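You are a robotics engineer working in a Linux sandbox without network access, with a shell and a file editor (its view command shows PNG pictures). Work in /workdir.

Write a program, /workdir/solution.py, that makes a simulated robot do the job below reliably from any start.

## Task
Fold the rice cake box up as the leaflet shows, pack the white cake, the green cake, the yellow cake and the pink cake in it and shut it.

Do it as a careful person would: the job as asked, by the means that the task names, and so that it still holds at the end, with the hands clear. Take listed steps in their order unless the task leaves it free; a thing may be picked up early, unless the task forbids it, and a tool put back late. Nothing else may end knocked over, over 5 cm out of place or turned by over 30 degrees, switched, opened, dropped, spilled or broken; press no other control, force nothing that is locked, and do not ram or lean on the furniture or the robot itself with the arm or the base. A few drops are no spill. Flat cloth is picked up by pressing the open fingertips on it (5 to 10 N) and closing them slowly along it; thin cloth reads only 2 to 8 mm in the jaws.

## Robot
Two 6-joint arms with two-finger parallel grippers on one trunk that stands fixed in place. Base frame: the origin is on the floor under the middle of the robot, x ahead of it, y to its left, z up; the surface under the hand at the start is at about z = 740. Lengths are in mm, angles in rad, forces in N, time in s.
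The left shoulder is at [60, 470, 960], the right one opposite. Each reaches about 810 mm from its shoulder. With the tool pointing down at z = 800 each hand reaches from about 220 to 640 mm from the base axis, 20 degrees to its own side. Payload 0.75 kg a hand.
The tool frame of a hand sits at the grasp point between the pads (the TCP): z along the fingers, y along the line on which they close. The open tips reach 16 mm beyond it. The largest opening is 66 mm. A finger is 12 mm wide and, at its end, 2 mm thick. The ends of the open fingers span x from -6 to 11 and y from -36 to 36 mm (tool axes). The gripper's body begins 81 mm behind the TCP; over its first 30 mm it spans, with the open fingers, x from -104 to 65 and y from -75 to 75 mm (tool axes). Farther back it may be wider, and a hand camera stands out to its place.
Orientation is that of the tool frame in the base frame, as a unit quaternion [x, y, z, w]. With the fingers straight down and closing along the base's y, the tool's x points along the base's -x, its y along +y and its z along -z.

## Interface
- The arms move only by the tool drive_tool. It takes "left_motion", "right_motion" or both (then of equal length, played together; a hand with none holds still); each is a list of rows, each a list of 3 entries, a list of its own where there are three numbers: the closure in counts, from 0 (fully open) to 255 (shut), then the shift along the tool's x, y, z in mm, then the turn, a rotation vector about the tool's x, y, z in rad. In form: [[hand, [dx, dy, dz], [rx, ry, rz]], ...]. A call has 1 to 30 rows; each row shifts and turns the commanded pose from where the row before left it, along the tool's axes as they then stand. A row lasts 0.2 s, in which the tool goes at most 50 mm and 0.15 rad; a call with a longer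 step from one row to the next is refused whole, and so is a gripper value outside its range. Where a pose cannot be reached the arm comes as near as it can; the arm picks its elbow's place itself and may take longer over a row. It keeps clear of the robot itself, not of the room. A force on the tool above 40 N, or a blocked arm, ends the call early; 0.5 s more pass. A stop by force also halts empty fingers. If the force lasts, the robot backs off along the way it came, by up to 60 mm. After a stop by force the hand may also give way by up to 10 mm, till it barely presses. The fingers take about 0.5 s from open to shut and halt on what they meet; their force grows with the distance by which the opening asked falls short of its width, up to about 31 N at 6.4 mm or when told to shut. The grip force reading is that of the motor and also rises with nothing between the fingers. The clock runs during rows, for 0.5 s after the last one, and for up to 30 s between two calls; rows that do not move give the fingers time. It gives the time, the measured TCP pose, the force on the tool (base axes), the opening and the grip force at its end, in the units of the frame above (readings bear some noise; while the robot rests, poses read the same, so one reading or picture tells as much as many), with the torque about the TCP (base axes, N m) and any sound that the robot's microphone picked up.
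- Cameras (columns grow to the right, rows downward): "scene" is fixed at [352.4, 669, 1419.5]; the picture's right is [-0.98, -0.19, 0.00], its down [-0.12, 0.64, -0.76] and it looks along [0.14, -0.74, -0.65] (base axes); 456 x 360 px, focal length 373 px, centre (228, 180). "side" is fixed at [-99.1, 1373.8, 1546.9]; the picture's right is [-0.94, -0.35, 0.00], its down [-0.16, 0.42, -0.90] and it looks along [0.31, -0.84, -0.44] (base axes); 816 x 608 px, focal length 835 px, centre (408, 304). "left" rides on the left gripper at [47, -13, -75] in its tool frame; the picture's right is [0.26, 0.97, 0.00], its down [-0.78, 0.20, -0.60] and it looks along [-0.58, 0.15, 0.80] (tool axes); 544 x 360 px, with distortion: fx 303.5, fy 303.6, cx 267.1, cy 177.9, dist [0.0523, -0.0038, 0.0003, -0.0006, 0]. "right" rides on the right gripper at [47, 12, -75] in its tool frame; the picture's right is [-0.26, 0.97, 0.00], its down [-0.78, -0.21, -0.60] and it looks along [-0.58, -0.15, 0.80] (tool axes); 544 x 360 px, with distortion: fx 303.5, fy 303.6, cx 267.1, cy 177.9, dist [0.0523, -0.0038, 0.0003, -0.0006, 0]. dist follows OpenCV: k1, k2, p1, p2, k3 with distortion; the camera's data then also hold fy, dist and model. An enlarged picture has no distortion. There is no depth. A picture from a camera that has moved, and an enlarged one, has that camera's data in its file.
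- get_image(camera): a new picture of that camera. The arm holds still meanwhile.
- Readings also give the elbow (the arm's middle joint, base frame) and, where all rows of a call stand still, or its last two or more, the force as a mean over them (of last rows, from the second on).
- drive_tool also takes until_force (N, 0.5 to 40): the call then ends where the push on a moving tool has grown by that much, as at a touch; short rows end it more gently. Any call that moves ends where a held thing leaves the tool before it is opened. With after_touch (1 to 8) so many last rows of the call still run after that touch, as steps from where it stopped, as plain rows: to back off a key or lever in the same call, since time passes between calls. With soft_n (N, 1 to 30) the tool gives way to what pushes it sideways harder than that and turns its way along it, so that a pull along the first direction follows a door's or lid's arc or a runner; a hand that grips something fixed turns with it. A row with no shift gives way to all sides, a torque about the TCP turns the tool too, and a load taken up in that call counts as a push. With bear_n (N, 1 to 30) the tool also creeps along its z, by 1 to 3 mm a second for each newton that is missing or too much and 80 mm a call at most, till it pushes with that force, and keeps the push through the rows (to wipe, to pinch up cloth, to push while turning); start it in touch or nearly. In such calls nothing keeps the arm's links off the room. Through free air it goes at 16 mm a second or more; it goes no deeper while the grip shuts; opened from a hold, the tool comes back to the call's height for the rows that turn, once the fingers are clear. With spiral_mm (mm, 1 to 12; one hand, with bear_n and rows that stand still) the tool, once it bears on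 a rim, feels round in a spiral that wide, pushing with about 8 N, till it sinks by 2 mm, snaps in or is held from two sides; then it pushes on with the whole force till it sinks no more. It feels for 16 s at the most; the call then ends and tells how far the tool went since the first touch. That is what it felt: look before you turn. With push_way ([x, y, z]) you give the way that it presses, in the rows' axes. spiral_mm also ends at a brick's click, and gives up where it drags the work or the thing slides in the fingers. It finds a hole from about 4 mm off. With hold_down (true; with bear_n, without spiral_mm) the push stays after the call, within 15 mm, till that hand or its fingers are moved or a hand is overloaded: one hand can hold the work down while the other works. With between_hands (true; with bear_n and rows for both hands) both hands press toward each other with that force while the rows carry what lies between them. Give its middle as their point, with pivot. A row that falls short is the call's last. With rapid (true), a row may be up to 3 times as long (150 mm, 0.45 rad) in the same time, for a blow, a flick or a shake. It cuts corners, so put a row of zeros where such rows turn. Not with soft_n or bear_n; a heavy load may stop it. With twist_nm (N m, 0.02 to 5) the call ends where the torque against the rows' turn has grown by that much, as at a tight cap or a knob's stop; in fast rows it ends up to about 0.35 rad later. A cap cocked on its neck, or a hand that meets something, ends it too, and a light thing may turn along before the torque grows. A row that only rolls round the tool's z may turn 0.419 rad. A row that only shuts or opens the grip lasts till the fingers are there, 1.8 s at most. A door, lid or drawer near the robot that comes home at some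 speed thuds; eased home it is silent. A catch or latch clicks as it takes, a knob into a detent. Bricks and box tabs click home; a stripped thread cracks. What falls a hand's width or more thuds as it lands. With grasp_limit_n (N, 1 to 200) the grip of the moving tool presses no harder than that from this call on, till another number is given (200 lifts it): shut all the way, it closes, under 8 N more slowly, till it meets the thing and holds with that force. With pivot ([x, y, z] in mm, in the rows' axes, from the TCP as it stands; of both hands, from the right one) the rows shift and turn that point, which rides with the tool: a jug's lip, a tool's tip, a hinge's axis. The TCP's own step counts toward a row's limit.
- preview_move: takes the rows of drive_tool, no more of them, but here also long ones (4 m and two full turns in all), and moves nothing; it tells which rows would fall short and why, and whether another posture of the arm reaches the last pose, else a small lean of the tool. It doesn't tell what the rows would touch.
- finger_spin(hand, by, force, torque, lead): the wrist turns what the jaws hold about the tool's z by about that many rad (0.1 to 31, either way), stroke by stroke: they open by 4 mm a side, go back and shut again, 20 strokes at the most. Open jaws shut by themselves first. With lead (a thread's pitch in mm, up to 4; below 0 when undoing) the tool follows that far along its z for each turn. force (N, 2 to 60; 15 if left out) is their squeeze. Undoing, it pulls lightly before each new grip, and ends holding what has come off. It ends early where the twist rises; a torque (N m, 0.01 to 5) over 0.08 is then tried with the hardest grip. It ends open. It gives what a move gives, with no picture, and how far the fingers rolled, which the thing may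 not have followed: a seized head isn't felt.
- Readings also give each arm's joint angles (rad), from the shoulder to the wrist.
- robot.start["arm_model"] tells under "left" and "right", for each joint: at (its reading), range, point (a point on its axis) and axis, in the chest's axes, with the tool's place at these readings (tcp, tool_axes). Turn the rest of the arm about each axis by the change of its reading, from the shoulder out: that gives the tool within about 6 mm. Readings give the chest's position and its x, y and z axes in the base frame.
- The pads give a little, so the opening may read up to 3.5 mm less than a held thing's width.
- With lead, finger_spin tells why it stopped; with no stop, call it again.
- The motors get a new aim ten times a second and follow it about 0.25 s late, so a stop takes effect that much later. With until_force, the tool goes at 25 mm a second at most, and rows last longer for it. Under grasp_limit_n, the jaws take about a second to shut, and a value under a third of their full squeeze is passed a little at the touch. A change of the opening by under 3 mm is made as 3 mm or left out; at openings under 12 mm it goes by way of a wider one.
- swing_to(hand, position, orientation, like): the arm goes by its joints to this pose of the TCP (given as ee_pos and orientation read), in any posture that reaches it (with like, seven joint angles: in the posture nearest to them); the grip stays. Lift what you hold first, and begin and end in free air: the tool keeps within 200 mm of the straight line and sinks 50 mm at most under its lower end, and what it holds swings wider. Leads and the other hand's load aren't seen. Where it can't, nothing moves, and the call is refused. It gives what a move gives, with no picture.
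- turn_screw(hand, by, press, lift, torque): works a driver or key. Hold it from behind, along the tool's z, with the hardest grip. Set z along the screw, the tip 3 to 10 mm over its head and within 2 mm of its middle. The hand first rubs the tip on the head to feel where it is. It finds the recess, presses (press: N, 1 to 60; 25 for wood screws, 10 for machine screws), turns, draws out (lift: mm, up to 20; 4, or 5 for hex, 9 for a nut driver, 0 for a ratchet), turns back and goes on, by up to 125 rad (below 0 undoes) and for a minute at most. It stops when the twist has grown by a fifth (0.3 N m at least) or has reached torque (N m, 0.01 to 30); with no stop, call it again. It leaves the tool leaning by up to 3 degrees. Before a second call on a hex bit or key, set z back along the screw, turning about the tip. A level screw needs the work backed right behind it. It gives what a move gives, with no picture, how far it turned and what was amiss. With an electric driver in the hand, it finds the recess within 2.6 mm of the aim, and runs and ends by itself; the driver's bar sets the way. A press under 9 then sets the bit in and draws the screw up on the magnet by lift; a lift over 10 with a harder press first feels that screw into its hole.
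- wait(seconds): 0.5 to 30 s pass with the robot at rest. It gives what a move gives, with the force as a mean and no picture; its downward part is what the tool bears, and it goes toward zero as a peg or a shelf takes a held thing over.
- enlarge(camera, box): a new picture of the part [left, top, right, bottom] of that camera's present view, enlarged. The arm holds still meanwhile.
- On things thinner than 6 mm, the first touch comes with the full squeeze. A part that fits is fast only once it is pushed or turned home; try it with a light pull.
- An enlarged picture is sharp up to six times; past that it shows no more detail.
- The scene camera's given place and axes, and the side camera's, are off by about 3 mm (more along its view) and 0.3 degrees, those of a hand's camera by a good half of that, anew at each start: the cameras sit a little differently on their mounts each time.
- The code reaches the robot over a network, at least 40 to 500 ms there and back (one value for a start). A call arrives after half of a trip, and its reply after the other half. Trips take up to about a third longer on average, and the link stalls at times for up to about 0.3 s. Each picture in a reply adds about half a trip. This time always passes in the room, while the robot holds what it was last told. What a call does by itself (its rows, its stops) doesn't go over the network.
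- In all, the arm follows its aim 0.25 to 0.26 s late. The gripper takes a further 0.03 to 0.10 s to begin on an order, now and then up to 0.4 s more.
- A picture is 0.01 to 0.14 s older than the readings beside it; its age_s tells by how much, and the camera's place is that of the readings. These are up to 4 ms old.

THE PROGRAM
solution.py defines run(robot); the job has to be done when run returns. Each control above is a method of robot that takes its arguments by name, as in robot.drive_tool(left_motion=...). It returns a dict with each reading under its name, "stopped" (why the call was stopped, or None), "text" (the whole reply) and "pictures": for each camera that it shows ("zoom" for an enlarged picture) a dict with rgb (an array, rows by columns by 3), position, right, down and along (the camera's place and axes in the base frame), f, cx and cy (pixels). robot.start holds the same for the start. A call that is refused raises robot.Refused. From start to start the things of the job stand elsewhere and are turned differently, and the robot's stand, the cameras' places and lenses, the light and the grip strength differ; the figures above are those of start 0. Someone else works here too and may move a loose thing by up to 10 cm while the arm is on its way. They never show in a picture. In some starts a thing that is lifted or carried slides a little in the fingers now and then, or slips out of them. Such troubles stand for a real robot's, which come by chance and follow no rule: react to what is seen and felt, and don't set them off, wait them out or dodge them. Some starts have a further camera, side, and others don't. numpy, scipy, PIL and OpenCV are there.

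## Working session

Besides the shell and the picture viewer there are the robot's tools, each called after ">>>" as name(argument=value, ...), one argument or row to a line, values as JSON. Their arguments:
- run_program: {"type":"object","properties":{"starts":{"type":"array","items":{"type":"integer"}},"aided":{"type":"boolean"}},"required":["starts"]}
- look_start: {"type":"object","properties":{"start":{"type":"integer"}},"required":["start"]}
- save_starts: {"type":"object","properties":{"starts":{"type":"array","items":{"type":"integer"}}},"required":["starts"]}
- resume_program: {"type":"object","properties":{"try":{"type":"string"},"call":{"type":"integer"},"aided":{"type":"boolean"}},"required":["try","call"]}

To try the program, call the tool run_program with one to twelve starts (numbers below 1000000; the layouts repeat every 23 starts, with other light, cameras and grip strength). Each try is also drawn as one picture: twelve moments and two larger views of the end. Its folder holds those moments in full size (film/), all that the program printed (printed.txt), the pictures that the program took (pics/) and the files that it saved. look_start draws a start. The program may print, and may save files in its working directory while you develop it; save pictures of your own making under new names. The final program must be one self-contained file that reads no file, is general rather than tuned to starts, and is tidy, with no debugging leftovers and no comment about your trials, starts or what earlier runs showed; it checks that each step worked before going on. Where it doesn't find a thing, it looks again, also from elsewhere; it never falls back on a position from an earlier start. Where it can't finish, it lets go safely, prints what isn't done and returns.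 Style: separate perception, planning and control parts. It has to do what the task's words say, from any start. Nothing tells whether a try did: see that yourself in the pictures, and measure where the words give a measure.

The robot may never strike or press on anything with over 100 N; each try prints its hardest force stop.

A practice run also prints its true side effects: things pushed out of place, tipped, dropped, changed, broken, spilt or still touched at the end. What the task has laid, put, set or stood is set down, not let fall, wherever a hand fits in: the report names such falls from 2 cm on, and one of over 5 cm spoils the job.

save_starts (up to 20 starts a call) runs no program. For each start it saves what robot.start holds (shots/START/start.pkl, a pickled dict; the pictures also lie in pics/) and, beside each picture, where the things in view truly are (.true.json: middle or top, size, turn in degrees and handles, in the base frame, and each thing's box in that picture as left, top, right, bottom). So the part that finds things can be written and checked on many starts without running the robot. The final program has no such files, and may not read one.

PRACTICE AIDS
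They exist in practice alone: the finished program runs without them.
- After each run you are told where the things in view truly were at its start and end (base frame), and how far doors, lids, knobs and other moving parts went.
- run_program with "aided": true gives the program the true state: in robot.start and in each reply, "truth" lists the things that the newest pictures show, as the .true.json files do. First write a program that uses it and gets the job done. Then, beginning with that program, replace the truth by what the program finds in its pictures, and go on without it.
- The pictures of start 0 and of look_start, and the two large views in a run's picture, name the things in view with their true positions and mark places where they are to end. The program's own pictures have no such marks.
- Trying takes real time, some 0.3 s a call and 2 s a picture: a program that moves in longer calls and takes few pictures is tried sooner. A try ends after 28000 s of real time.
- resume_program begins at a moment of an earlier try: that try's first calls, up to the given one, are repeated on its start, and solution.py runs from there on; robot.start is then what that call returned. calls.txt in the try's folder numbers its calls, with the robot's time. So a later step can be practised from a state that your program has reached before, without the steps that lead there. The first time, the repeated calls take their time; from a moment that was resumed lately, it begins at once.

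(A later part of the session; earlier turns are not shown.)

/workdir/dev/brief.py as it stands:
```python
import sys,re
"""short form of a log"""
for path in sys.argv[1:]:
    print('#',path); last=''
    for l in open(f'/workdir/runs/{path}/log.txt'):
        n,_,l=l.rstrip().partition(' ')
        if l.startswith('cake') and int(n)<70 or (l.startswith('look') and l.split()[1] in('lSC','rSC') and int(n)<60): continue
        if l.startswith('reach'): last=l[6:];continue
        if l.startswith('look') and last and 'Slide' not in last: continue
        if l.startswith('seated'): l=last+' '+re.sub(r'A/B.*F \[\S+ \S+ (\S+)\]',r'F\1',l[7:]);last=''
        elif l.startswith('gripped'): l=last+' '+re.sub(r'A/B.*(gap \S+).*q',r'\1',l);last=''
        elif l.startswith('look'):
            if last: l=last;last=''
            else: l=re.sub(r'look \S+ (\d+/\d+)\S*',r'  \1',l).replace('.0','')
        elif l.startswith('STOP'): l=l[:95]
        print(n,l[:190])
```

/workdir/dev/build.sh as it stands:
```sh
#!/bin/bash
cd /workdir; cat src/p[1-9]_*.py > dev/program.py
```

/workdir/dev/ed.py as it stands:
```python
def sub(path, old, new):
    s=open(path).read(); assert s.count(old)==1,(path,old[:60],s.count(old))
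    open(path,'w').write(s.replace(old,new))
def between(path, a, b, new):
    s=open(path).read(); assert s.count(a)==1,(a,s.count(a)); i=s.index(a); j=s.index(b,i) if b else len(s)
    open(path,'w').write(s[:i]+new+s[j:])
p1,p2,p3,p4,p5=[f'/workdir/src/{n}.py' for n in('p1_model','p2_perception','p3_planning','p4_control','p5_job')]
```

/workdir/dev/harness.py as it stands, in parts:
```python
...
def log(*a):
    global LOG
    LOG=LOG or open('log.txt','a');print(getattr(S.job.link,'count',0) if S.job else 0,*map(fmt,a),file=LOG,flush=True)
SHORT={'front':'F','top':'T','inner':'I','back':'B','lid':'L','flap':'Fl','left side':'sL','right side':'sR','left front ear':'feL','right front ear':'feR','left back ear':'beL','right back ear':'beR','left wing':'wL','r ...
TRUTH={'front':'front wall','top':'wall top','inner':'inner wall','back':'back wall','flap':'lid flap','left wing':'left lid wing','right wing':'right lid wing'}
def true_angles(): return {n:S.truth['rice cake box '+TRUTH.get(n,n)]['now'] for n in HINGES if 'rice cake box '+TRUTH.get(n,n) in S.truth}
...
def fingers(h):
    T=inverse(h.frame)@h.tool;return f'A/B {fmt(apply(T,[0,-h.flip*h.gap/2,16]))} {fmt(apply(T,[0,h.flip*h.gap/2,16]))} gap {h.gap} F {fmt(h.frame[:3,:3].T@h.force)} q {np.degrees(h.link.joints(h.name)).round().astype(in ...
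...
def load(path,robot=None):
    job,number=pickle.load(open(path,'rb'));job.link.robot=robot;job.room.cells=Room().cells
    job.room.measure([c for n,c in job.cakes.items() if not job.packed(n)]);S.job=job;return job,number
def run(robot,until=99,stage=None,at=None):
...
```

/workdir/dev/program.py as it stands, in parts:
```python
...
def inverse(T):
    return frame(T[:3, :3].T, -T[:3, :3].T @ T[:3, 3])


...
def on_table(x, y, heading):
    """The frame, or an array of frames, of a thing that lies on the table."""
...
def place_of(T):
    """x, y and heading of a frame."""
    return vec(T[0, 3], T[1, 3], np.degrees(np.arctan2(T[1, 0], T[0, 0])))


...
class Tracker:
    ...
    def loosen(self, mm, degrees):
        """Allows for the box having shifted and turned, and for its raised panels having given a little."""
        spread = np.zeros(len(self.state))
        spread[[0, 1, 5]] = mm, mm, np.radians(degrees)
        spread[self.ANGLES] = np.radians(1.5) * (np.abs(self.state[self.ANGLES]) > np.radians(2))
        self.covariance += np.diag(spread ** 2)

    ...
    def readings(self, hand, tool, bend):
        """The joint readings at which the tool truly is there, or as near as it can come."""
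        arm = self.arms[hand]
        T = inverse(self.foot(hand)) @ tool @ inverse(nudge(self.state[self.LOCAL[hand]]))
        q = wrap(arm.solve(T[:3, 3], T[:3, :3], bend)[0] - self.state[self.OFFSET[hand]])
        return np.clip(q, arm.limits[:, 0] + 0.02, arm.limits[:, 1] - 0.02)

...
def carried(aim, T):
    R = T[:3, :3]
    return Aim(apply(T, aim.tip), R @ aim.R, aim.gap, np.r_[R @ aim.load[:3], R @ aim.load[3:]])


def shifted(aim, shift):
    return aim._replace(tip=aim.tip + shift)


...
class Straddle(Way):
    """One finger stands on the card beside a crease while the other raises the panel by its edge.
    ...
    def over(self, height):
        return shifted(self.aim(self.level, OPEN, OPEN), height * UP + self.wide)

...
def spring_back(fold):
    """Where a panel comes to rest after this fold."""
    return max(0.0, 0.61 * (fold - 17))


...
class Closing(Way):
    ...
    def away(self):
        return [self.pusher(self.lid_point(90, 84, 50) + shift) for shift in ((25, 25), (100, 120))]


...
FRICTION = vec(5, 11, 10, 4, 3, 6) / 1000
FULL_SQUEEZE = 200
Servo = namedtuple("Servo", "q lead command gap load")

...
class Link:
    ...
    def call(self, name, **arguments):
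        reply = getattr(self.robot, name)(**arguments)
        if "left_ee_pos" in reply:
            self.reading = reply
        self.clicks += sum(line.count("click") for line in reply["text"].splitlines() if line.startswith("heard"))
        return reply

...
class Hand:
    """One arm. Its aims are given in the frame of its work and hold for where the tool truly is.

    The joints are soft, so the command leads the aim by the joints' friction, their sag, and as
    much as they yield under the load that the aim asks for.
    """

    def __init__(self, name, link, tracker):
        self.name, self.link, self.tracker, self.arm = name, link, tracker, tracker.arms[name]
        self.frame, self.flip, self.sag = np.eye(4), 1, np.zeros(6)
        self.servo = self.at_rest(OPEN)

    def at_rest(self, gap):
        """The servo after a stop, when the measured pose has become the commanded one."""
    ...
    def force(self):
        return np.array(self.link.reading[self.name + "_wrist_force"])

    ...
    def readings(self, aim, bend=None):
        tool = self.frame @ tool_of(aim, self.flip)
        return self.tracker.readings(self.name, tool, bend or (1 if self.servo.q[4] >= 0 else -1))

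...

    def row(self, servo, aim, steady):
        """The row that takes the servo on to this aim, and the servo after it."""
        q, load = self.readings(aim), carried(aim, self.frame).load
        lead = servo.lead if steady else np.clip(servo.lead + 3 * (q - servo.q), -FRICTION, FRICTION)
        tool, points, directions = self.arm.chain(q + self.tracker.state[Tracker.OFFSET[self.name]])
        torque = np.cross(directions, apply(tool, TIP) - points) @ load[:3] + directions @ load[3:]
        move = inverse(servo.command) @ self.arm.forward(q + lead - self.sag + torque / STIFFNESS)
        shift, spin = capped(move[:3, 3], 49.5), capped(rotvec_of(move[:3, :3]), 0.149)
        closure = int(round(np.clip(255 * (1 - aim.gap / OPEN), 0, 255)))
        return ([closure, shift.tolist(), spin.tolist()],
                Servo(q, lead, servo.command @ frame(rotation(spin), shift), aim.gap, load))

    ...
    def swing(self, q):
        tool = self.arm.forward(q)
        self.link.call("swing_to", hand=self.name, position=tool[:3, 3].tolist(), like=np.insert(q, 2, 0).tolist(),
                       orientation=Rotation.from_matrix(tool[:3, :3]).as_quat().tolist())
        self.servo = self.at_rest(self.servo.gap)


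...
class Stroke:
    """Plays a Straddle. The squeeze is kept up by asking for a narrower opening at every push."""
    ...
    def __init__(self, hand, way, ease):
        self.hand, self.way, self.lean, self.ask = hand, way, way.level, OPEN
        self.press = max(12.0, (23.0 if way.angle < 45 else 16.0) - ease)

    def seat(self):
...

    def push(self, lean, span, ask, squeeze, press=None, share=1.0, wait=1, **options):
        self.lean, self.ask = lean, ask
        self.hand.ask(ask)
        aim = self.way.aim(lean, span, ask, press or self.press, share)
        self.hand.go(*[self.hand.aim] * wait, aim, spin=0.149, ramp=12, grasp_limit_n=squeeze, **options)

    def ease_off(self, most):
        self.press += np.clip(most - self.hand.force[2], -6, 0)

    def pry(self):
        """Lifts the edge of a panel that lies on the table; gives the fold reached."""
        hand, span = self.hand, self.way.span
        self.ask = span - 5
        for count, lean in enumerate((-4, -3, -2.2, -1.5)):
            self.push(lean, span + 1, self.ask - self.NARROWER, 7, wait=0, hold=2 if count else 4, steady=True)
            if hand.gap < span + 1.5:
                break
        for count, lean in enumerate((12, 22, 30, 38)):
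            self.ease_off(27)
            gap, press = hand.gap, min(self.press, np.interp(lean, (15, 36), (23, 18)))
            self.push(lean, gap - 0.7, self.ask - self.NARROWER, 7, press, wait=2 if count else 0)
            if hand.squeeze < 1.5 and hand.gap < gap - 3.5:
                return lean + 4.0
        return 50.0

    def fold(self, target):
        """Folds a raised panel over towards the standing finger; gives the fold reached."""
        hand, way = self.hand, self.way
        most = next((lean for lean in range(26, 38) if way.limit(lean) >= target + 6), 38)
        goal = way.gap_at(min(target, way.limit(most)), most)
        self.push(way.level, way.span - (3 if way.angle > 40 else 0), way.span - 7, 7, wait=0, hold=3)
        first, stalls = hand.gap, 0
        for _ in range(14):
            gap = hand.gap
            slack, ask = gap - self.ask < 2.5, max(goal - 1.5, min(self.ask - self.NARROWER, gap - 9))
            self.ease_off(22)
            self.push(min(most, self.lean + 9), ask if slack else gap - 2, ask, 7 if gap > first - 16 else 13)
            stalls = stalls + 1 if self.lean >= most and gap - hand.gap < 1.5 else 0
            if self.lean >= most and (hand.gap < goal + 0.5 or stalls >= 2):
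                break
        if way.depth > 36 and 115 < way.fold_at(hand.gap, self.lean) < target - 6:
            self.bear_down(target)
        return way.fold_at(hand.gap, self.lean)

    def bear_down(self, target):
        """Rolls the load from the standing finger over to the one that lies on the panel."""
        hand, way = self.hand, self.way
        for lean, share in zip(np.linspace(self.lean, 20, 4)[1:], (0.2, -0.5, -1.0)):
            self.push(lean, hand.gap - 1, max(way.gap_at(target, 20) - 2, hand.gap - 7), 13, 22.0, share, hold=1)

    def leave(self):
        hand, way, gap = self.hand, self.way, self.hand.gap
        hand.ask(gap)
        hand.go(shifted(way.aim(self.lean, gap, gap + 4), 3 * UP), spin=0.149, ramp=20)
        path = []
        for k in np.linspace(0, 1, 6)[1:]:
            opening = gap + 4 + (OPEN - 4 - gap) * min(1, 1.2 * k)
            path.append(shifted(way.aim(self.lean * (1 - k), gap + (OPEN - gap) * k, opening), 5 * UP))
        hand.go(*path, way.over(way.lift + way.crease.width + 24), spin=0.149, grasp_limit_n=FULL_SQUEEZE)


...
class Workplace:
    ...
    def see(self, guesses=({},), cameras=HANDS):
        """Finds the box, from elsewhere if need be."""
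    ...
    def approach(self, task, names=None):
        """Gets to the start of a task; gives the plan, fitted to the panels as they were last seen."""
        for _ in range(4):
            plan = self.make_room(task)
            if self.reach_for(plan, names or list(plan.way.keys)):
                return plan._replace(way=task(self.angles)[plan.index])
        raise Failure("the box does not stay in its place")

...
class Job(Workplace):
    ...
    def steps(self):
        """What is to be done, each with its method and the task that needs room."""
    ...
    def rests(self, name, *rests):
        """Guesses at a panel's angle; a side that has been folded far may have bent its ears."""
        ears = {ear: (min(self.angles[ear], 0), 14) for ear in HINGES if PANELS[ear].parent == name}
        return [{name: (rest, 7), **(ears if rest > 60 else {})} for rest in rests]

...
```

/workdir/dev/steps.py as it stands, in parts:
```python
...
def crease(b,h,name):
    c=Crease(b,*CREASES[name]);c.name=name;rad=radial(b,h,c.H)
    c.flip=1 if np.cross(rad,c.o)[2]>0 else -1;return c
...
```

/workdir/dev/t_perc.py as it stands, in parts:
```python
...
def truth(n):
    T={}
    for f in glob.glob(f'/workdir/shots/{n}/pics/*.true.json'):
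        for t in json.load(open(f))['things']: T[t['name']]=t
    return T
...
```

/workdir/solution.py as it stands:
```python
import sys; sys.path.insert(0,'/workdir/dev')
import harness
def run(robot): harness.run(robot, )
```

View /tmp/m.png

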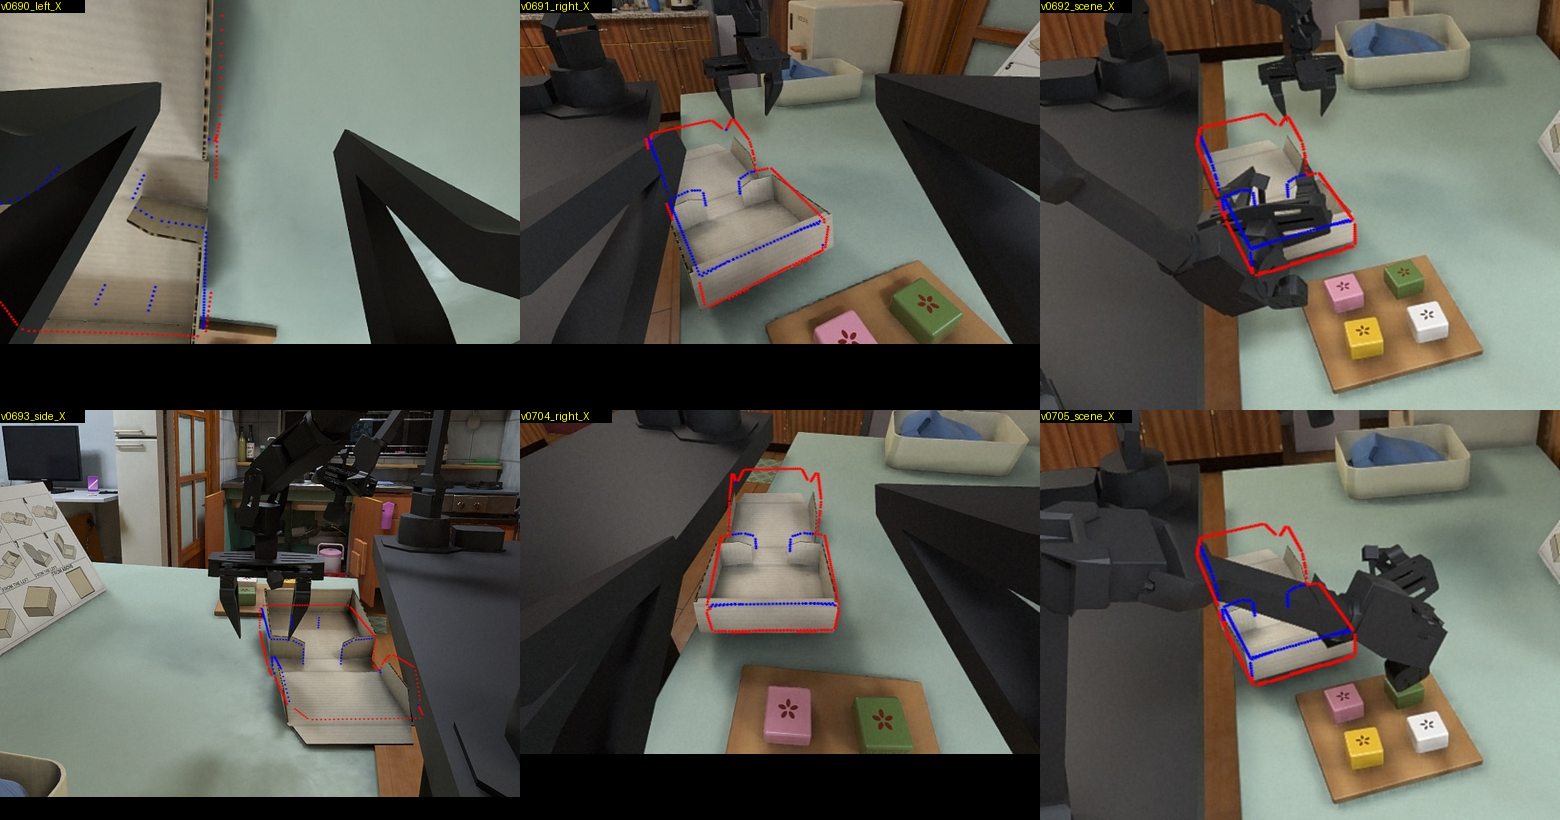

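```bash
cd /workdir; cat dev/exp.py | head -50; ls runs/072_start39/*.pkl runs/072_start1/*.pkl | xargs -n1 basename | tr '\n' ' '; for r in 072_start39 072_start7; do python3 dev/brief.py $r | cut -c1-160 | awk '/===== 11/{exit} {print}' | grep -v "Straddle\|gripped" ; done
```

```text
from harness import *
import harness
def start(robot,stage):
    job,_=load(glob.glob('/workdir/runs/'+stage)[0],robot);return job
def zoom(job,hand,sign,tag,half=45):
    """enlarged view of a fingertip; sign is the tool y side"""
    h=job.hands[hand];T=inverse(job.eyes.mounts[hand]);p=apply(T,[0,sign*29,14]);c=vec(267+303.5*p[0]/p[2],178+303.5*p[1]/p[2])
    r=job.link.call('enlarge',camera=hand,box=[int(c[0]-half*1.5),int(c[1]-half),int(c[0]+half*1.5),int(c[1]+half)])
    im=r['pictures']['zoom']['rgb'][...,::-1];cv2.imwrite(f'z{job.link.count:03d}_{tag}.png',np.clip((im/255.)**.6*255,0,255).astype('u1'))
    t=true_angles();return t
def creep(robot):
    job=start(robot,'054_start0/stage02*');name='right side'
    plan=job.approach(partial(Straddle.ways,name));way=plan.way;hand=job.hands['left'];s=Stroke(hand,way);s.seat()
    sign=hand.flip
    zoom(job,'left',sign,'seat')
    span=way.span;s.ask=span-5
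    s.push(-4,span+1,s.ask-3.3,11,wait=0,hold=4,steady=True);t=zoom(job,'left',sign,'m4');log(fingers(hand),hand.squeeze,t[name])
    for l in(-1,2,5,5,8,11,14):
        s.push(l,hand.gap-.3,s.ask-3.3,11,wait=0);t=zoom(job,'left',sign,f'l{l}');log(l,fingers(hand),hand.squeeze,t[name])
        if hand.gap<52: break
    s.leave()
def trial(job,name,S0,S1,leans,press=23,l0=-4,tag=''):
    plan=job.approach(partial(Straddle.ways,name));way=plan.way;hand=job.hands[next(iter(way.keys))];s=Stroke(hand,way);s.press=press;s.seat()
    span=way.span;s.ask=span-5
    s.push(l0,span+1,s.ask-3.3,S0,wait=0,hold=4,steady=True)
    for i,l in enumerate(leans):
        g=hand.gap;s.push(l,g-.2,s.ask-3.3,S1[i] if np.ndim(S1) else S1,wait=0)
        if hand.gap<g-4: break
    log('TRIAL',tag,name,S0,S1,' '.join(s.trace));s.leave();job.tracker.loosen(5,2);job.see([{name:(a,7)} for a in(0,10,20)])
def squeezes(robot):
    job=start(robot,'054_start0/stage02*');name='right side'
    for S in(5,7,25,18,14):
        trial(job,name,S,S,(0,2,4,6,8,10,12))
    trial(job,name,8,(10,12,14,16,18,18,18,18,18),(0,3,6,9,12,15,18,22,26))
def raw(way,lean,span,gap,press,share):
    half=span/2*way.crease.ray(lean);return way.aim(lean,span,gap)._replace(load=pressing(press,-share*half))
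def trial2(job,name,S0,S1,leans,l1=-6,press=28,share=-.6,pics=False,press2=24):
    plan=job.approach(partial(Straddle.ways,name));way=plan.way;hand=job.hands[next(iter(way.keys))];s=Stroke(hand,way);s.press=16;s.seat()
    span=way.span;s.ask=span-5
    s.push(-4,span+1,s.ask-3.3,S0,wait=0,hold=4,steady=True)
    if pics: zoom(job,hand.name,hand.flip,'closed',30)
    hand.go(raw(way,l1,hand.gap,s.ask,press,share),ramp=4,hold=2);log('dug',fingers(hand),hand.squeeze)
    if pics: zoom(job,hand.name,hand.flip,'dug',30)
    s.press=press2
    for i,l in enumerate(leans):
        g=hand.gap;s.push(l,g-.2,s.ask-3.3,S1[i] if np.ndim(S1) else S1,wait=0)
        if pics and i<1: zoom(job,hand.name,hand.flip,f'l{l}',30)
        if hand.gap<g-4: break
    log('TRIAL',name,S0,S1,l1,press,share,' '.join(s.trace));s.leave();job.tracker.loosen(5,2);job.see([{name:(a,7)} for a in(0,10,20)])
def dig(robot):
stage01_c48_t154.4.pkl stage02_c80_t214.8.pkl stage03_c95_t241.6.pkl stage04_c151_t320.6.pkl stage05_c179_t364.6.pkl stage06_c196_t394.3.pkl stage07_c359_t639.0.pkl stage08_c371_t660.4.pkl stage09_c407_t720.1.pkl stage10_c419_t741.3.pkl stage11_c444_t787.6.pkl stage12_c505_t925.6.pkl stage13_c530_t968.5.pkl stage14_c593_t1066.7.pkl stage01_c40_t109.0.pkl stage02_c82_t175.0.pkl stage03_c97_t199.5.pkl stage04_c164_t284.6.pkl stage05_c192_t319.4.pkl stage06_c208_t345.1.pkl stage07_c310_t482.7.pkl stage08_c360_t558.1.pkl stage09_c385_t601.4.pkl stage10_c409_t637.1.pkl stage11_c421_t656.4.pkl # 072_start39
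0 ===== 0 finding the blank t=0 cpu=0
0   400/562 [372 296 12.7]
40 ===== 1 prying up the left back ear t=109 cpu=7
40 route [371 297 12.6] -> [385 241 12.6] 5 0s
44 Slide m=22 l+1+1
52   326/416 [391 247 16.3] err[3 -1 0]
63 pry 50 -4:58/4/26 12:57/8/10 22:56/4/10 30:53/9/10 38:52/8/28
67   346/420 [396 243 19.6] err[3 -1 -0] beL=12(12)
78 pry 50 -4:61/5/22 12:59/7/11 22:52/4/8 30:51/8/14 38:51/8/27
82   364/424 [398 238 23.3] err[3 -1 0] beL=23(23)
82 ===== 2 prying up the left back ear's root t=175 cpu=12
93 pry 50 -4:59/5/32 12:57/5/22 22:56/5/25 30:55/5/27 38:53/6/27
97   318/370 [406 233 26.2] err[2 -1 0] sL=19(19)
97 ===== 3 raising the left side t=200 cpu=13
97 route [406 233 26.2] -> [434 317 26.2] 7 0s
100 Slide m=22 l+1+1
108   356/404 [439 320 22.7] err[2 -0 -0]
122 fold 82 -3:61/6/22 6:60/6/23 15:58/8/24 24:55/6/25 33:52/4/27 38:50/8/23 38:50/8/24 38:49/6/21
126   340/380 [441 317 22.8] err[2 -0 -0] sL=39(39)
141 fold 146 0:61/5/19 9:54/5/18 18:45/1/24 27:37/0/30 36:28/0/31 38:19/0/21 38:14/6/23 38:14/6/22 38:14/6/22
145   308/352 [448 300 24.8] err[2 -0 -0] sL=76(75) feL=-3(-1) beL=8(8)
160 fold 158 0:56/1/16 9:49/5/20 18:46/5/26 26:39/0/20 26:32/8/25 26:30/11/24 26:24/4/14 26:25/8/21 26:25/8/20
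164   334/356 [454 286 25.8] err[3 -1 -0] sL=87(86) feL=-12(-11) beL=-6(-4)
164 ===== 4 prying up the right back ear t=285 cpu=19
164 route [454 286 25.8] -> [426 300 19.8] 3 1s
167 Slide m=22 l+1+1
176   326/348 [438 304 20.9] err[3 -0 -0]
188 pry 50 -4:64/5/26 -3:59/8/26 12:59/7/15 22:58/5/14 30:56/6/14 38:56/5/14
192   320/368 [428 288 29.1] err[2 -1 0] beR=14(14)
192 ===== 5 prying up the right back ear's root t=319 cpu=22
204 pry 50 -4:64/5/23 -3:59/9/27 12:58/6/13 22:55/6/10 30:54/6/12 38:51/4/12
208   342/406 [424 297 26.8] err[2 -1 -0] sR=9(11)
208 ===== 6 raising the right side t=345 cpu=23
222 fold 78 -3:59/9/20 6:58/7/16 15:57/8/14 24:56/3/15 33:51/5/16 38:50/6/18 38:50/7/19 38:50/6/18
226   350/414 [422 303 25.4] err[2 -1 0] sR=24(26)
240 STOP stopped in row 2 (left hand): the held thing left the tool; the commanded pose is now the 
242 STOP stopped in row 2 (left hand): the held thing left the tool; the commanded pose is now the 
243 fold 144 -3:57/13/19 6:56/6/16 15:53/6/15 24:50/5/14 33:45/5/16 38:35/0/25 38:26/2/28 38:17/2/17 38:8/0/4
247   373/446 [421 308 24.7] err[2 -0 -0] sR=66(66) feR=-2(-1) beR=-3(10)
259 fold 160 0:54/2/11 9:45/0/8 18:38/6/7 27:31/2/9 34:21/1/22 34:17/4/20
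263   336/430 [412 346 22.3] err[3 -1 0] sL=84(84) sR=72(73) feR=-5(-1) beR=1(9)
274 fold 161 0:55/2/13 9:47/1/7 18:39/2/6 26:30/2/9 26:22/3/10
278   324/432 [399 388 19.7] err[2 -1 -0] feR=-5(-1) beR=-4(9)
290 fold 160 0:55/0/13 9:48/1/6 18:41/5/9 26:33/2/9 26:26/0/16 26:22/2/18
294   300/437 [388 434 15.4] err[2 -0 0] feR=-6(-1) beR=3(9)
306 fold 160 0:55/1/14 9:47/1/8 18:40/6/10 26:32/0/18 26:25/8/19 26:23/6/18
310   300/442 [386 468 11.3] err[2 -0 0] sR=76(79) feR=-5(-1)
310 ===== 7 folding in the left front ear t=483 cpu=33
310 route [386 468 11.3] -> [386 454 -6.7] 4 1s
313 Slide m=22 l+1+1
322   327/408 [393 458 -7.1] err[2 -0 -0] sL=87(86) feL=-9(-10) feR=-6(-1) beR=-2(-1)
334 LOST lr 136/386,132/384,132/391,136/386,128/384,132/388 [393 458 -7.1] err[-25.0 -22.0 -15.0] feL=-10(75) feR=-5(-1)
336   714/935 [420 480 8.3] err[2 -0 0] feL=74(75) sR=74(79)
336 route [420 480 8.3] -> [392 438 -9.7] 4 1s
339 Slide m=22 l+1+1
348   317/404 [391 440 -10.4] err[2 0 -0] sR=74(79)
360   289/410 [400 444 -7] err[2 -0 -0] feL=84(85)
360 ===== 8 folding in the right front ear t=558 cpu=43
373   286/340 [414 423 -18.8] err[2 0 0] feR=76(76)
385   282/354 [419 421 -20.7] err[2 0 0] sL=90(86) feR=84(86)
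385 ===== 9 folding in the left back ear t=601 cpu=46
385 route [419 421 -20.7] -> [363 337 15.3] 7 1s
388 Slide m=22 l+1+1
397   342/405 [366 341 15] err[2 -0 0]
409   302/373 [365 343 12] err[2 0 0] beL=82(82)
409 ===== 10 folding in the right back ear t=637 cpu=49
421   289/368 [359 331 18.5] err[2 -0 1] feR=86(86) beR=80(80)
# 072_start7
0 ===== 0 finding the blank t=0 cpu=0
0   468/575 [329 157 19.9]
49 ===== 1 prying up the left back ear t=159 cpu=9
62 pry 50 -4:61/5/23 12:60/6/14 22:59/4/10 30:57/6/22 38:56/6/22
66   314/365 [332 150 24.5] err[-5 3 1] beL=16(16)
66 ===== 2 prying up the left back ear's root t=190 cpu=10
77 pry 50 -4:61/6/26 12:60/6/23 22:58/6/24 30:57/7/25 38:55/6/28
81   276/329 [334 149 25.2] err[-5 3 0] sL=20(20)
81 ===== 3 raising the left side t=216 cpu=11
94 fold 86 -3:56/4/19 6:54/7/26 15:53/7/25 24:51/6/25 33:49/5/24 38:48/5/24 38:48/5/21
98   289/362 [338 143 25.4] err[-5 3 0] sL=38(37)
111 STOP stopped in row 1 (left hand): the force on the tool passed its limit at 40 N (the readings
116   218/300 [358 117 27.9] err[-5 3 -0] sL=65(64) feL=-4(-2) beL=8(9)
130 STOP stopped in row 2 (left hand): the held thing left the tool; the commanded pose is now the 
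131 fold 157 0:56/2/11 9:48/0/12 18:41/4/16 27:33/2/17 36:26/3/21 38:18/9/20 38:18/9/23 38:18/9/22
135   317/356 [363 108 27.1] err[-5 3 0] sL=87(86) feL=-20(-20) beL=-20(-20)
135 ===== 4 prying up the right back ear t=290 cpu=17
135 route [363 108 27.1] -> [377 220 3.1] 9 1s
138 Slide m=22 l+1+1
147   296/330 [377 214 3.6] err[-5 4 1]
159 pry 50 -4:62/5/22 -3:58/6/24 12:58/5/14 22:57/7/12 30:56/5/14 38:55/4/13
163   262/318 [364 203 10.7] err[-5 3 -0] beR=14(15)
163 ===== 5 prying up the right back ear's root t=331 cpu=20
176 pry 42 -4:64/5/22 -3:64/5/23 -2:59/7/24 12:58/5/13 22:58/7/13 30:56/4/12 38:39/0/7
180   294/357 [360 214 9.6] err[-5 4 1] sR=6(8) beR=18(20)
180 ===== 6 raising the right side t=359 cpu=22
192 pry 50 -4:64/5/23 -3:57/6/27 12:56/6/13 22:54/4/12 30:52/5/11 38:48/5/12
196   270/347 [359 222 8] err[-6 4 -0] sR=19(22)
209 fold 88 -3:57/5/20 6:56/7/15 15:53/5/14 24:50/5/13 33:47/4/13 38:46/5/24 38:46/5/23
213   235/343 [357 228 6.9] err[-6 4 -0] sR=36(38)
226 fold 148 0:56/5/23 9:48/2/16 18:41/0/16 27:33/1/18 36:24/1/34 38:14/2/23 38:11/4/20
230   281/367 [356 246 5.4] err[-6 3 0] sR=68(69) feR=-4(-1) beR=-3(9)
241 fold 160 0:54/1/11 9:45/0/10 18:38/5/7 27:28/0/9 29:20/0/16
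245   290/395 [356 287 2.2] err[-6 3 0] beR=-3(9)
257 fold 160 0:55/2/13 9:46/1/12 18:40/6/12 27:33/3/11 28:25/2/20 28:20/2/18
261   307/403 [360 324 -1.1] err[-5 3 -0] sR=71(71) beR=-3(9)
275 fold 159 0:56/1/14 9:47/2/11 18:43/5/10 26:39/4/22 26:30/2/16 26:23/5/16 26:22/6/16 26:22/6/15
279   326/414 [363 354 -3.6] err[-5 3 0] sR=79(79) feR=-6(-1) beR=4(2)
292 fold 159 0:54/2/16 9:48/5/9 18:41/2/6 26:32/0/23 26:26/6/21 26:25/5/20 26:25/4/20
296   322/401 [367 388 -6.3] err[-6 4 -0] sR=84(81) feR=-9(-0)
296 ===== 7 folding in the left front ear t=522 cpu=32
308   236/343 [397 413 13.3] err[-7 3 0] feL=72(72) feR=-9(-0)
321   246/357 [397 413 13.4] err[-6 3 0] sL=83(84) feL=77(85) feR=-8(-0)
333   248/356 [397 414 12.8] err[-6 3 -0] feL=82(90) feR=-7(-0)
333 ===== 8 folding in the right front ear t=589 cpu=37
346   237/328 [408 406 5.9] err[-7 4 -0] sL=86(84) feL=83(90) feR=80(80)
346 ===== 9 folding in the left back ear t=613 cpu=39
346 route [408 406 5.9] -> [338 112 48] 22 1s
349 Slide m=22 l+1+1
359   381/431 [357 104 48] err[-4 4 1] sL=79(78) feL=83(90)
372   312/362 [351 98 43] err[-4 4 0] feL=83(90) beL=81(81)
372 ===== 10 folding in the right back ear t=660 cpu=42
372 route [351 98 43] -> [337 126 43] 3 1s
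375 Slide m=16 l-1+1
384   308/402 [338 125 43] err[-5 3 0] feL=83(90)
396   258/320 [337 105 52] err[-5 4 -0] feL=82(90) beR=78(78)
```

```bash
cd /workdir; cat > dev/exp2.py <<'E'
from harness import *
import harness
def start(robot):
    t=robot.start['time_s'];c=[p for p in glob.glob('/workdir/runs/*/stage*.pkl') if abs(float(p.rsplit('_t',1)[1][:-4])-t)<.06]
    q=np.array(robot.start['left_joint angles'])
    for p in sorted(c)[::-1]:
        job,number=load(p,robot)
        if np.abs(np.array(job.link.reading['left_joint angles'])-q).max()<.004:
            job.agenda=[task for _,_,task in job.steps()[number:] if task];print(p[14:]);return job
    raise SystemExit('no pickle')
def tr(job,hand,names,tag='',cams=('scene',)):
    """true state; fingers in the true box frame"""
    for c in cams: job.link.call('get_image',camera=c)
    b=S.truth['rice cake box'];ta=true_angles();T=on_table(*b['centre'][:2],b['yaw']+90)
    d=place_of(inverse(tr.T0)@T) if getattr(tr,'T0',None) is not None else np.zeros(3)
    log(tag,'moved',d.round(),f"t{b['tilt']}",' '.join(f"{SHORT[n]}={ta.get(n,-99):.0f}"+('' if 'rice cake box '+TRUTH.get(n,n) in S.fresh else '?') for n in names),fingers(hand)[4:].split(' q')[0],f'{hand.squeeze:.0f}')
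    return T
def chunked(job,n,after):
    old=job.link.robot.drive_tool
    class R:
        def __getattr__(s,k): return getattr(job._robot,k)
    job._robot=job.link.robot;r=R();job.link.robot=r
    def drive_tool(**k):
        keys=[x for x in k if x.endswith('_motion')];m=len(k[keys[0]])
        for i in range(0,m,n):
            rep=job._robot.drive_tool(**{**k,**{x:k[x][i:i+n] for x in keys}});job.link.reading=rep;S.fresh=set()
            if i+n>=m or rep['stopped']: return rep
            for line in rep['text'].split('\n'):
                if 'heard' in line: log('  >>',line);job.link.clicks+=line.count('click')
            after()
    r.drive_tool=drive_tool
def side(robot,name='right side',n=3,fold=160):
    job=start(robot)
    for i in range(n):
        way=job.approach(partial(Straddle.ways,name)).way;hand=job.hands[next(iter(way.keys))];s=Stroke(hand,way,0)
        tr.T0=None;tr.T0=tr(job,hand,[name],'over');s.seat();tr(job,hand,[name],'seat')
        push=s.push
        def p(*a,**k): push(*a,**k);i and tr(job,hand,[name],f'l{a[0]:.0f}')
        s.push=p;r=s.fold(fold);s.leave();tr(job,hand,[name],'left')
        job.tracker.loosen(8,3);job.see(job.rests(name,spring_back(r),way.angle))
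E
cat > ex.sh <<'E'
#!/bin/bash
cd /workdir; dev/build.sh
printf "import sys; sys.path.insert(0,'/workdir/dev')\nimport exp2\ndef run(robot): exp2.$1\n" > solution.py
E
chmod +x ex.sh; ./ex.sh "side(robot)"
```

```text
(no output)
```

>>> resume_program(
  try="072_start39",
  call=208,
  aided=true,
)

```text
start 39: the program crashed; ended at 346 s after 0 calls; force stops 0; side effects: none; picture: runs/073_start39/film.png
truly, at the start (base frame, mm): rice cake box middle [370.0, 297.0, 741.0], turned -77.0 degrees; white cake middle [567.0, 4.0, 767.0], turned 169.0 degrees; rice cake box inside top [371.0, 297.0, 743.0], turned -77.0 degrees; green cake middle [472.0, 18.0, 767.0], turned 177.0 degrees; yellow cake middle [552.0, -91.0, 767.0], turned 165.0 degrees; pink cake middle [457.0, -77.0, 767.0], turned 173.0 degrees; rice cake box back wall middle [474.0, 320.0, 741.0], turned to -0.0 degrees (shut 90.0, open 0.0); rice cake box right side middle [394.0, 188.0, 741.0], turned to 0.0 degrees (shut 90.0, open 0.0); rice cake box right back ear middle [497.0, 211.0, 741.0], turned to 0.0 degrees (shut 90.0, open 0.0); rice cake box left side middle [346.0, 405.0, 741.0], turned to 0.0 degrees (shut 90.0, open 0.0); rice cake box front wall middle [266.0, 274.0, 741.0], turned to -0.0 degrees (shut 90.0, open 0.0); rice cake box left back ear middle [449.0, 428.0, 741.0], turned to 0.0 degrees (shut 90.0, open 0.0); rice cake box wall top middle [239.0, 268.0, 741.0], turned to -0.0 degrees (shut 90.0, open 0.0); rice cake box right front ear middle [289.0, 165.0, 741.0], turned to -0.0 degrees (shut 90.0, open 0.0); rice cake box lid middle [572.0, 342.0, 741.0], turned to 0.0 degrees (shut 90.0, open 0.0); rice cake box left front ear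 middle [241.0, 382.0, 741.0], turned to -0.0 degrees (shut 90.0, open 0.0)
truly, at the end (base frame, mm): rice cake box middle [422.0, 298.0, 741.0], turned -63.0 degrees; white cake middle [567.0, 4.0, 767.0], turned 169.0 degrees; rice cake box inside top [423.0, 298.0, 743.0], turned -63.0 degrees; green cake middle [472.0, 18.0, 767.0], turned 177.0 degrees; yellow cake middle [552.0, -91.0, 767.0], turned 165.0 degrees; pink cake middle [457.0, -77.0, 767.0], turned 173.0 degrees; rice cake box right back ear middle [564.0, 248.0, 754.0], turned to 17.1 degrees (shut 90.0, open 0.0); rice cake box right side middle [472.0, 199.0, 746.0], turned to 10.8 degrees (shut 90.0, open 0.0); rice cake box right lid wing middle [655.0, 303.0, 742.0], turned to 0.3 degrees (shut 90.0, open 0.0); rice cake box back wall middle [517.0, 346.0, 742.0], turned to 0.0 degrees (shut 90.0, open 0.0); rice cake box lid middle [607.0, 391.0, 742.0], turned to -0.0 degrees (shut 90.0, open 0.0); rice cake box left back ear middle [475.0, 427.0, 766.0], turned to -4.0 degrees (shut 90.0, open 0.0); rice cake box right front ear middle [376.0, 151.0, 746.0], turned to 0.6 degrees (shut 90.0, open 0.0); rice cake box left side middle [382.0, 377.0, 766.0], turned to 84.1 degrees (shut 90.0, open 0.0); rice cake box front wall middle [327.0, 250.0, 741.0], turned to -0.0 degrees (shut 90.0, open 0.0); rice cake box lid flap middle [693.0, 435.0, 741.0], turned to 0.0 degrees (shut 90.0, open 0.0)
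truly, parts that move: rice cake box back wall turns from 90 (shut) to 0 (open) degrees: -0 at the start, -8 to 0.3 on the way, 0 at the end; rice cake box right side turns from 90 (shut) to 0 (open) degrees: 0 at the start, 0 to 32 on the way, 10.8 at the end; rice cake box right back ear turns from 90 (shut) to 0 (open) degrees: 0 at the start, 0 to 41.7 on the way, 17.1 at the end; rice cake box left side turns from 90 (shut) to 0 (open) degrees: 0 at the start, -0.3 to 148.7 on the way, 84.1 at the end; rice cake box front wall turns from 90 (shut) to 0 (open) degrees: -0 at the start, -0 to 1.8 on the way, -0 at the end; rice cake box left back ear turns from 90 (shut) to 0 (open) degrees: 0 at the start, -29.9 to 52.6 on the way, -4 at the end; rice cake box wall top turns from 90 (shut) to 0 (open) degrees: -0 at the start, -0 to 0.9 on the way, 0.5 at the end; rice cake box right front ear turns from 90 (shut) to 0 (open) degrees: -0 at the start, -0 to 0.9 on the way, 0.6 at the end
no pickle
```

```bash
cd /workdir; cut -c1-190 runs/$(ls runs | tail -1)/log.txt
```

```text
cut: runs/073_start39/log.txt: No such file or directory
```

```bash
cd /workdir; sed -i 's/-t)<.06\]/-t)<4]/' dev/exp2.py; ./ex.sh "side(robot)"
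```

```text
(no output)
```

>>> resume_program(
  try="072_start39",
  call=208,
  aided=true,
)

```text
start 39: the program ran to its end; ended at 422 s after 75 calls; force stops 0; side effects: none; picture: runs/074_start39/film.png
truly, at the start (base frame, mm): rice cake box middle [370.0, 297.0, 741.0], turned -77.0 degrees; white cake middle [567.0, 4.0, 767.0], turned 169.0 degrees; rice cake box inside top [371.0, 297.0, 743.0], turned -77.0 degrees; green cake middle [472.0, 18.0, 767.0], turned 177.0 degrees; yellow cake middle [552.0, -91.0, 767.0], turned 165.0 degrees; pink cake middle [457.0, -77.0, 767.0], turned 173.0 degrees; rice cake box back wall middle [474.0, 320.0, 741.0], turned to -0.0 degrees (shut 90.0, open 0.0); rice cake box right side middle [394.0, 188.0, 741.0], turned to 0.0 degrees (shut 90.0, open 0.0); rice cake box right back ear middle [497.0, 211.0, 741.0], turned to 0.0 degrees (shut 90.0, open 0.0); rice cake box left side middle [346.0, 405.0, 741.0], turned to 0.0 degrees (shut 90.0, open 0.0); rice cake box front wall middle [266.0, 274.0, 741.0], turned to -0.0 degrees (shut 90.0, open 0.0); rice cake box left back ear middle [449.0, 428.0, 741.0], turned to 0.0 degrees (shut 90.0, open 0.0); rice cake box wall top middle [239.0, 268.0, 741.0], turned to -0.0 degrees (shut 90.0, open 0.0); rice cake box right front ear middle [289.0, 165.0, 741.0], turned to -0.0 degrees (shut 90.0, open 0.0); rice cake box lid middle [572.0, 342.0, 741.0], turned to 0.0 degrees (shut 90.0, open 0.0); rice cake box left front ear middle [241.0, 382.0, 741.0], turned to -0.0 degrees (shut 90.0, open 0.0)
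truly, at the end (base frame, mm): rice cake box middle [408.0, 352.0, 742.0], turned -65.0 degrees; white cake middle [567.0, 4.0, 767.0], turned 169.0 degrees; rice cake box inside top [409.0, 352.0, 743.0], turned -65.0 degrees; green cake middle [472.0, 18.0, 767.0], turned 177.0 degrees; yellow cake middle [552.0, -91.0, 767.0], turned 165.0 degrees; pink cake middle [457.0, -77.0, 767.0], turned 173.0 degrees; rice cake box right side middle [447.0, 265.0, 765.0], turned to 70.6 degrees (shut 90.0, open 0.0); rice cake box right back ear middle [541.0, 312.0, 766.0], turned to 7.7 degrees (shut 90.0, open 0.0); rice cake box right front ear middle [349.0, 220.0, 764.0], turned to -1.0 degrees (shut 90.0, open 0.0); rice cake box back wall middle [504.0, 396.0, 742.0], turned to -0.0 degrees (shut 90.0, open 0.0); rice cake box front wall middle [311.0, 307.0, 742.0], turned to 0.3 degrees (shut 90.0, open 0.0); rice cake box wall top middle [286.0, 296.0, 742.0], turned to 0.1 degrees (shut 90.0, open 0.0); rice cake box inner wall middle [261.0, 285.0, 742.0], turned to 0.1 degrees (shut 90.0, open 0.0); rice cake box left side middle [371.0, 433.0, 766.0], turned to 83.9 degrees (shut 90.0, open 0.0); rice cake box right lid wing middle [641.0, 347.0, 742.0], turned to 0.2 degrees (shut 90.0, open 0.0); rice cake box left back ear middle [466.0, 478.0, 766.0], turned to -3.9 degrees (shut 90.0, open 0.0)
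truly, parts that move: rice cake box back wall turns from 90 (shut) to 0 (open) degrees: -0 at the start, -6.9 to 0.5 on the way, -0 at the end; rice cake box right side turns from 90 (shut) to 0 (open) degrees: 0 at the start, 0 to 131.3 on the way, 70.6 at the end; rice cake box right back ear turns from 90 (shut) to 0 (open) degrees: 0 at the start, 0 to 17.1 on the way, 7.7 at the end; rice cake box left side turns from 90 (shut) to 0 (open) degrees: 0 at the start, 0 to 84.1 on the way, 83.9 at the end; rice cake box front wall turns from 90 (shut) to 0 (open) degrees: -0 at the start, -0 to 1.7 on the way, 0.3 at the end; rice cake box left back ear turns from 90 (shut) to 0 (open) degrees: 0 at the start, -4 to 0 on the way, -3.9 at the end; rice cake box wall top turns from 90 (shut) to 0 (open) degrees: -0 at the start, -0 to 0.5 on the way, 0.1 at the end; rice cake box right front ear turns from 90 (shut) to 0 (open) degrees: -0 at the start, -1.2 to 0.6 on the way, -1 at the end
072_start39/stage06_c208_t345.1.pkl
```

```bash
cd /workdir; cut -c1-190 runs/$(ls runs | tail -1)/log.txt
```

```text
208 reach Straddle m=22 l-1+1
211 look lr 309/376 [424 297 26.9] err[2.0 -1.0 -0.0] sL=85(84) feL=-13 beL=-4(-4) sR=9(11) beR=17(17)
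212 over moved [0.0 0.0 0.0] t0 sR=11 [1.3 -77 64] [1.2 -142 61] gap 65.1 F [5.7 -8.5 -2.2] 0
215 seated 9 d=12 lift=0 A/B [5.4 -74 2.3] [6.2 -138 -0.8] gap 63.7 F [-2.4 7.2 29.3] q [33, 46, 78, -3, 59, 64]
216 seat moved [0.0 0.0 0.0] t0 sR=11 [5.4 -74 2.3] [6.2 -138 -0.8] gap 63.7 F [-2.4 7.2 29.3] 0
224 fold 72 -3:59/12/21 6:58/4/17 15:57/6/16 24:56/5/16 33:54/6/16 38:52/6/18 38:52/5/20 38:52/6/23
227 left moved [1.0 0.0 -1.0] t0 sR=29 [7.1 -80 75] [6.9 -144 72] gap 63.8 F [0.5 -0.3 -4.0] 0
229 look lr 348/407,347/408 [425 298 26.3] err[2.0 -1.0 0.0] sR=28(29)
229 reach Straddle m=22 l-1+1
232 look lr 312/380 [425 298 26.3] err[2.0 -1.0 0.0]
233 over moved [0.0 0.0 0.0] t0 sR=29 [7.0 -80 65] [6.7 -144 61] gap 63.8 F [-1.4 0.3 1.5] 0
236 seated 28 d=17 lift=0 A/B [4.9 -67 2.2] [5.9 -132 -1.0] gap 64.3 F [-2.1 4.4 29.7] q [33, 45, 81, -3, 58, 63]
237 seat moved [-1.0 0.0 -0.0] t0 sR=29 [4.9 -67 2.2] [5.9 -132 -1.0] gap 64.3 F [-2.1 4.4 29.7] 0
239 l-3 moved [-0.0 -1.0 -0.0] t0 sR=30 [4.7 -69 2.6] [5.6 -127 0.1] gap 58.9 F [1.3 -0.8 17.6] 9
241 l6 moved [-0.0 -1.0 -0.0] t0 sR=43 [5.1 -68 2.7] [5.8 -124 8.7] gap 56.3 F [2.1 -6.4 13.7] 7
243 l15 moved [0.0 0.0 -0.0] t0 sR=56 [4.5 -69 3.1] [4.0 -119 16.0] gap 51.8 F [3.5 -10.5 11.7] 6
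245 l24 moved [-1.0 0.0 -0.0] t0 sR=69 [4.3 -69 3.5] [2.2 -113 22.0] gap 47.2 F [2.0 -7.5 13.2] 5
247 l33 moved [-1.0 0.0 -0.0] t0 sR=89 [4.5 -70 4.1] [1.8 -102 24.1] gap 38.1 F [-0.1 -2.1 14.1] 0
249 l38 moved [-1.0 0.0 -0.0] t1 sR=105 [5.1 -70 5.2] [2.5 -93 22.0] gap 28.2 F [-2.4 -3.6 26.6] 0
251 l38 moved [-1.0 0.0 -0.0] t2 sR=116 [4.9 -71 6.3] [3.5 -85 17.3] gap 18.2 F [-2.3 -0.6 25.1] 2
253 l38 moved [-0.0 1.0 -0.0] t0 sR=131 [4.8 -72 5.0] [4.3 -79 10.4] gap 9.0 F [-1.4 -3.9 18.4] 6
253 fold 145 -3:59/9/18 6:56/7/14 15:52/6/12 24:47/5/13 33:38/0/14 38:28/0/27 38:18/2/25 38:9/6/18
256 left moved [3.0 16.0 -0.0] t0 sR=65 [6.3 -79 76] [6.5 -143 73] gap 64.2 F [0.6 0.3 -3.2] 0
258 look lr 354/423,325/422,352/432,326/422 [421 314 26.5] err[2.0 -1.0 0.0] sR=65(65) beR=-3(8)
258 reach Straddle m=22 l-1+1
261 look lr 356/430 [421 314 26.4] err[2.0 -1.0 0.0] beR=-3(8)
262 over moved [0.0 0.0 0.0] t0 sR=65 [4.6 -56 75] [5.1 -120 76] gap 64.2 F [4.6 -7.4 -2.7] 0
265 seated 66 d=41 lift=0 A/B [6.2 -46 1.9] [6.6 -111 2.2] gap 64.5 F [1.6 -0.4 22.1] q [30, 39, 92, -2, 49, 59]
266 seat moved [0.0 0.0 -0.0] t0 sR=65 [6.2 -46 1.9] [6.6 -111 2.2] gap 64.5 F [1.6 -0.4 22.1] 2
268 l0 moved [0.0 0.0 -0.0] t0 sR=68 [5.7 -46 2.4] [6.3 -102 2.9] gap 55.5 F [3.1 -3.2 11.9] 1
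270 l9 moved [0.0 0.0 -0.0] t0 sR=87 [5.1 -47 2.8] [4.6 -93 9.6] gap 46.4 F [3.9 -6.9 8.8] 0
272 l18 moved [-1.0 0.0 -0.0] t0 sR=106 [5.1 -47 3.3] [3.5 -84 14.8] gap 38.7 F [2.9 -6.1 8.6] 2
274 l27 moved [-1.0 6.0 -1.0] t0 sR=115 [3.4 -48 3.5] [1.5 -75 16.7] gap 30.1 F [1.9 -7.0 9.3] 2
276 l36 moved [0.0 14.0 -1.0] t0 sR=123 [3.7 -49 4.0] [2.4 -65 15.3] gap 19.7 F [-3.0 -0.6 23.5] 0
278 l36 moved [0.0 14.0 -1.0] t0 sR=131 [2.6 -49 3.2] [1.5 -63 12.7] gap 16.5 F [-0.6 -5.1 18.3] 3
278 fold 161 0:56/1/12 9:46/0/9 18:39/2/9 27:30/2/9 36:20/0/24 36:16/3/18
281 left moved [6.0 38 -1.0] t0 sR=71 [4.6 -58 76] [4.2 -122 76] gap 63.7 F [-0.1 0.9 -2.9] 0
283 look lr 348/439,310/428,324/454,354/437 [410 351 24.5] err[2.0 -1.0 -0.0] sR=71(71) beR=-2(8)
```

```bash
cd /workdir/dev; cp -r ../src ../src_ctx10; cat > /tmp/e.py <<'E'
from ed import *
sub(p4,'''    def row(self, servo, aim, steady):
        """The row that takes the servo on to this aim, and the servo after it."""
        q, load = self.readings(aim), carried(aim, self.frame).load
        lead = servo.lead if steady else np.clip(servo.lead + 3 * (q - servo.q), -FRICTION, FRICTION)
''','''    def row(self, servo, aim, steady):
        """The row that takes the servo on to this aim, and the servo after it."""
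        q, load = self.readings(aim), carried(aim, self.frame).load
        lead = servo.lead if steady else np.clip(servo.lead + 3 * (q - servo.q), -FRICTION, FRICTION)
        if -load[2] > FIRM:
            lead = lead * (np.arange(6) != SHOULDER)
''')
sub(p4,'FULL_SQUEEZE = 200\n','FULL_SQUEEZE, FIRM, SHOULDER = 200, 11.0, 1\n')
sub(p4,'''    much as they yield under the load that the aim asks for.
''','''    much as they yield under the load that the aim asks for. In a firm press the shoulder's friction
    is not led, as that would make the press swing.
''')
sub(p4,'''        self.press = max(12.0, (23.0 if way.angle < 45 else 16.0) - ease)
''','''        self.wanted = self.press = max(16.0, (28.0 if way.angle < 45 else 23.0) - ease)
''')
sub(p4,'''    def ease_off(self, most):
        self.press += np.clip(most - self.hand.force[2], -6, 0)
''','''    def regulate(self, most):
        self.press = max(FIRM + 1, self.press + np.clip(min(most, self.wanted) - self.hand.force[2], -6, 3))
''')
sub(p4,'''            self.ease_off(27)
            gap, press = hand.gap, min(self.press, np.interp(lean, (15, 36), (23, 18)))
            self.push(lean, gap - 0.7, self.ask - self.NARROWER, 7, press, wait=2 if count else 0)
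''','''            self.regulate(np.interp(lean, (15, 36), (27, 22)))
            gap = hand.gap
            self.push(lean, gap - 0.7, self.ask - self.NARROWER, 7, wait=2 if count else 0)
''')
sub(p4,'self.ease_off(22)','self.regulate(22)')
sub(p4,'''    def push(self, lean, span, ask, squeeze, press=None, share=1.0, wait=1, **options):''','''    def push(self, lean, span, ask, squeeze, share=1.0, wait=1, **options):''')
sub(p4,'press or self.press, share)','self.press, share)')
sub(p4,'13, 22.0, share, hold=1)','13, share, hold=1)')
between(p4,'    def leave(self):',None,'''    def leave(self):
        """Lets the panel spring back while the standing finger still holds the box, then comes away."""
        hand, way = self.hand, self.way
        hand.ask(hand.gap)
        hand.go(way.aim(self.lean, OPEN, OPEN, min(self.press, 18)), step=6, ramp=12, grasp_limit_n=FULL_SQUEEZE)
        path = [shifted(way.aim(lean, OPEN, OPEN), 6 * UP) for lean in np.linspace(self.lean, 0, 6)]
        hand.go(*path, way.over(way.lift + way.crease.width + 24), spin=0.149, ramp=20)
''')
E
python3 /tmp/e.py; cd ..; ./ex.sh "side(robot,n=4)"
```

```text
Traceback (most recent call last):
  File "/tmp/e.py", line 1, in <module>
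    from ed import *
ModuleNotFoundError: No module named 'ed'
```

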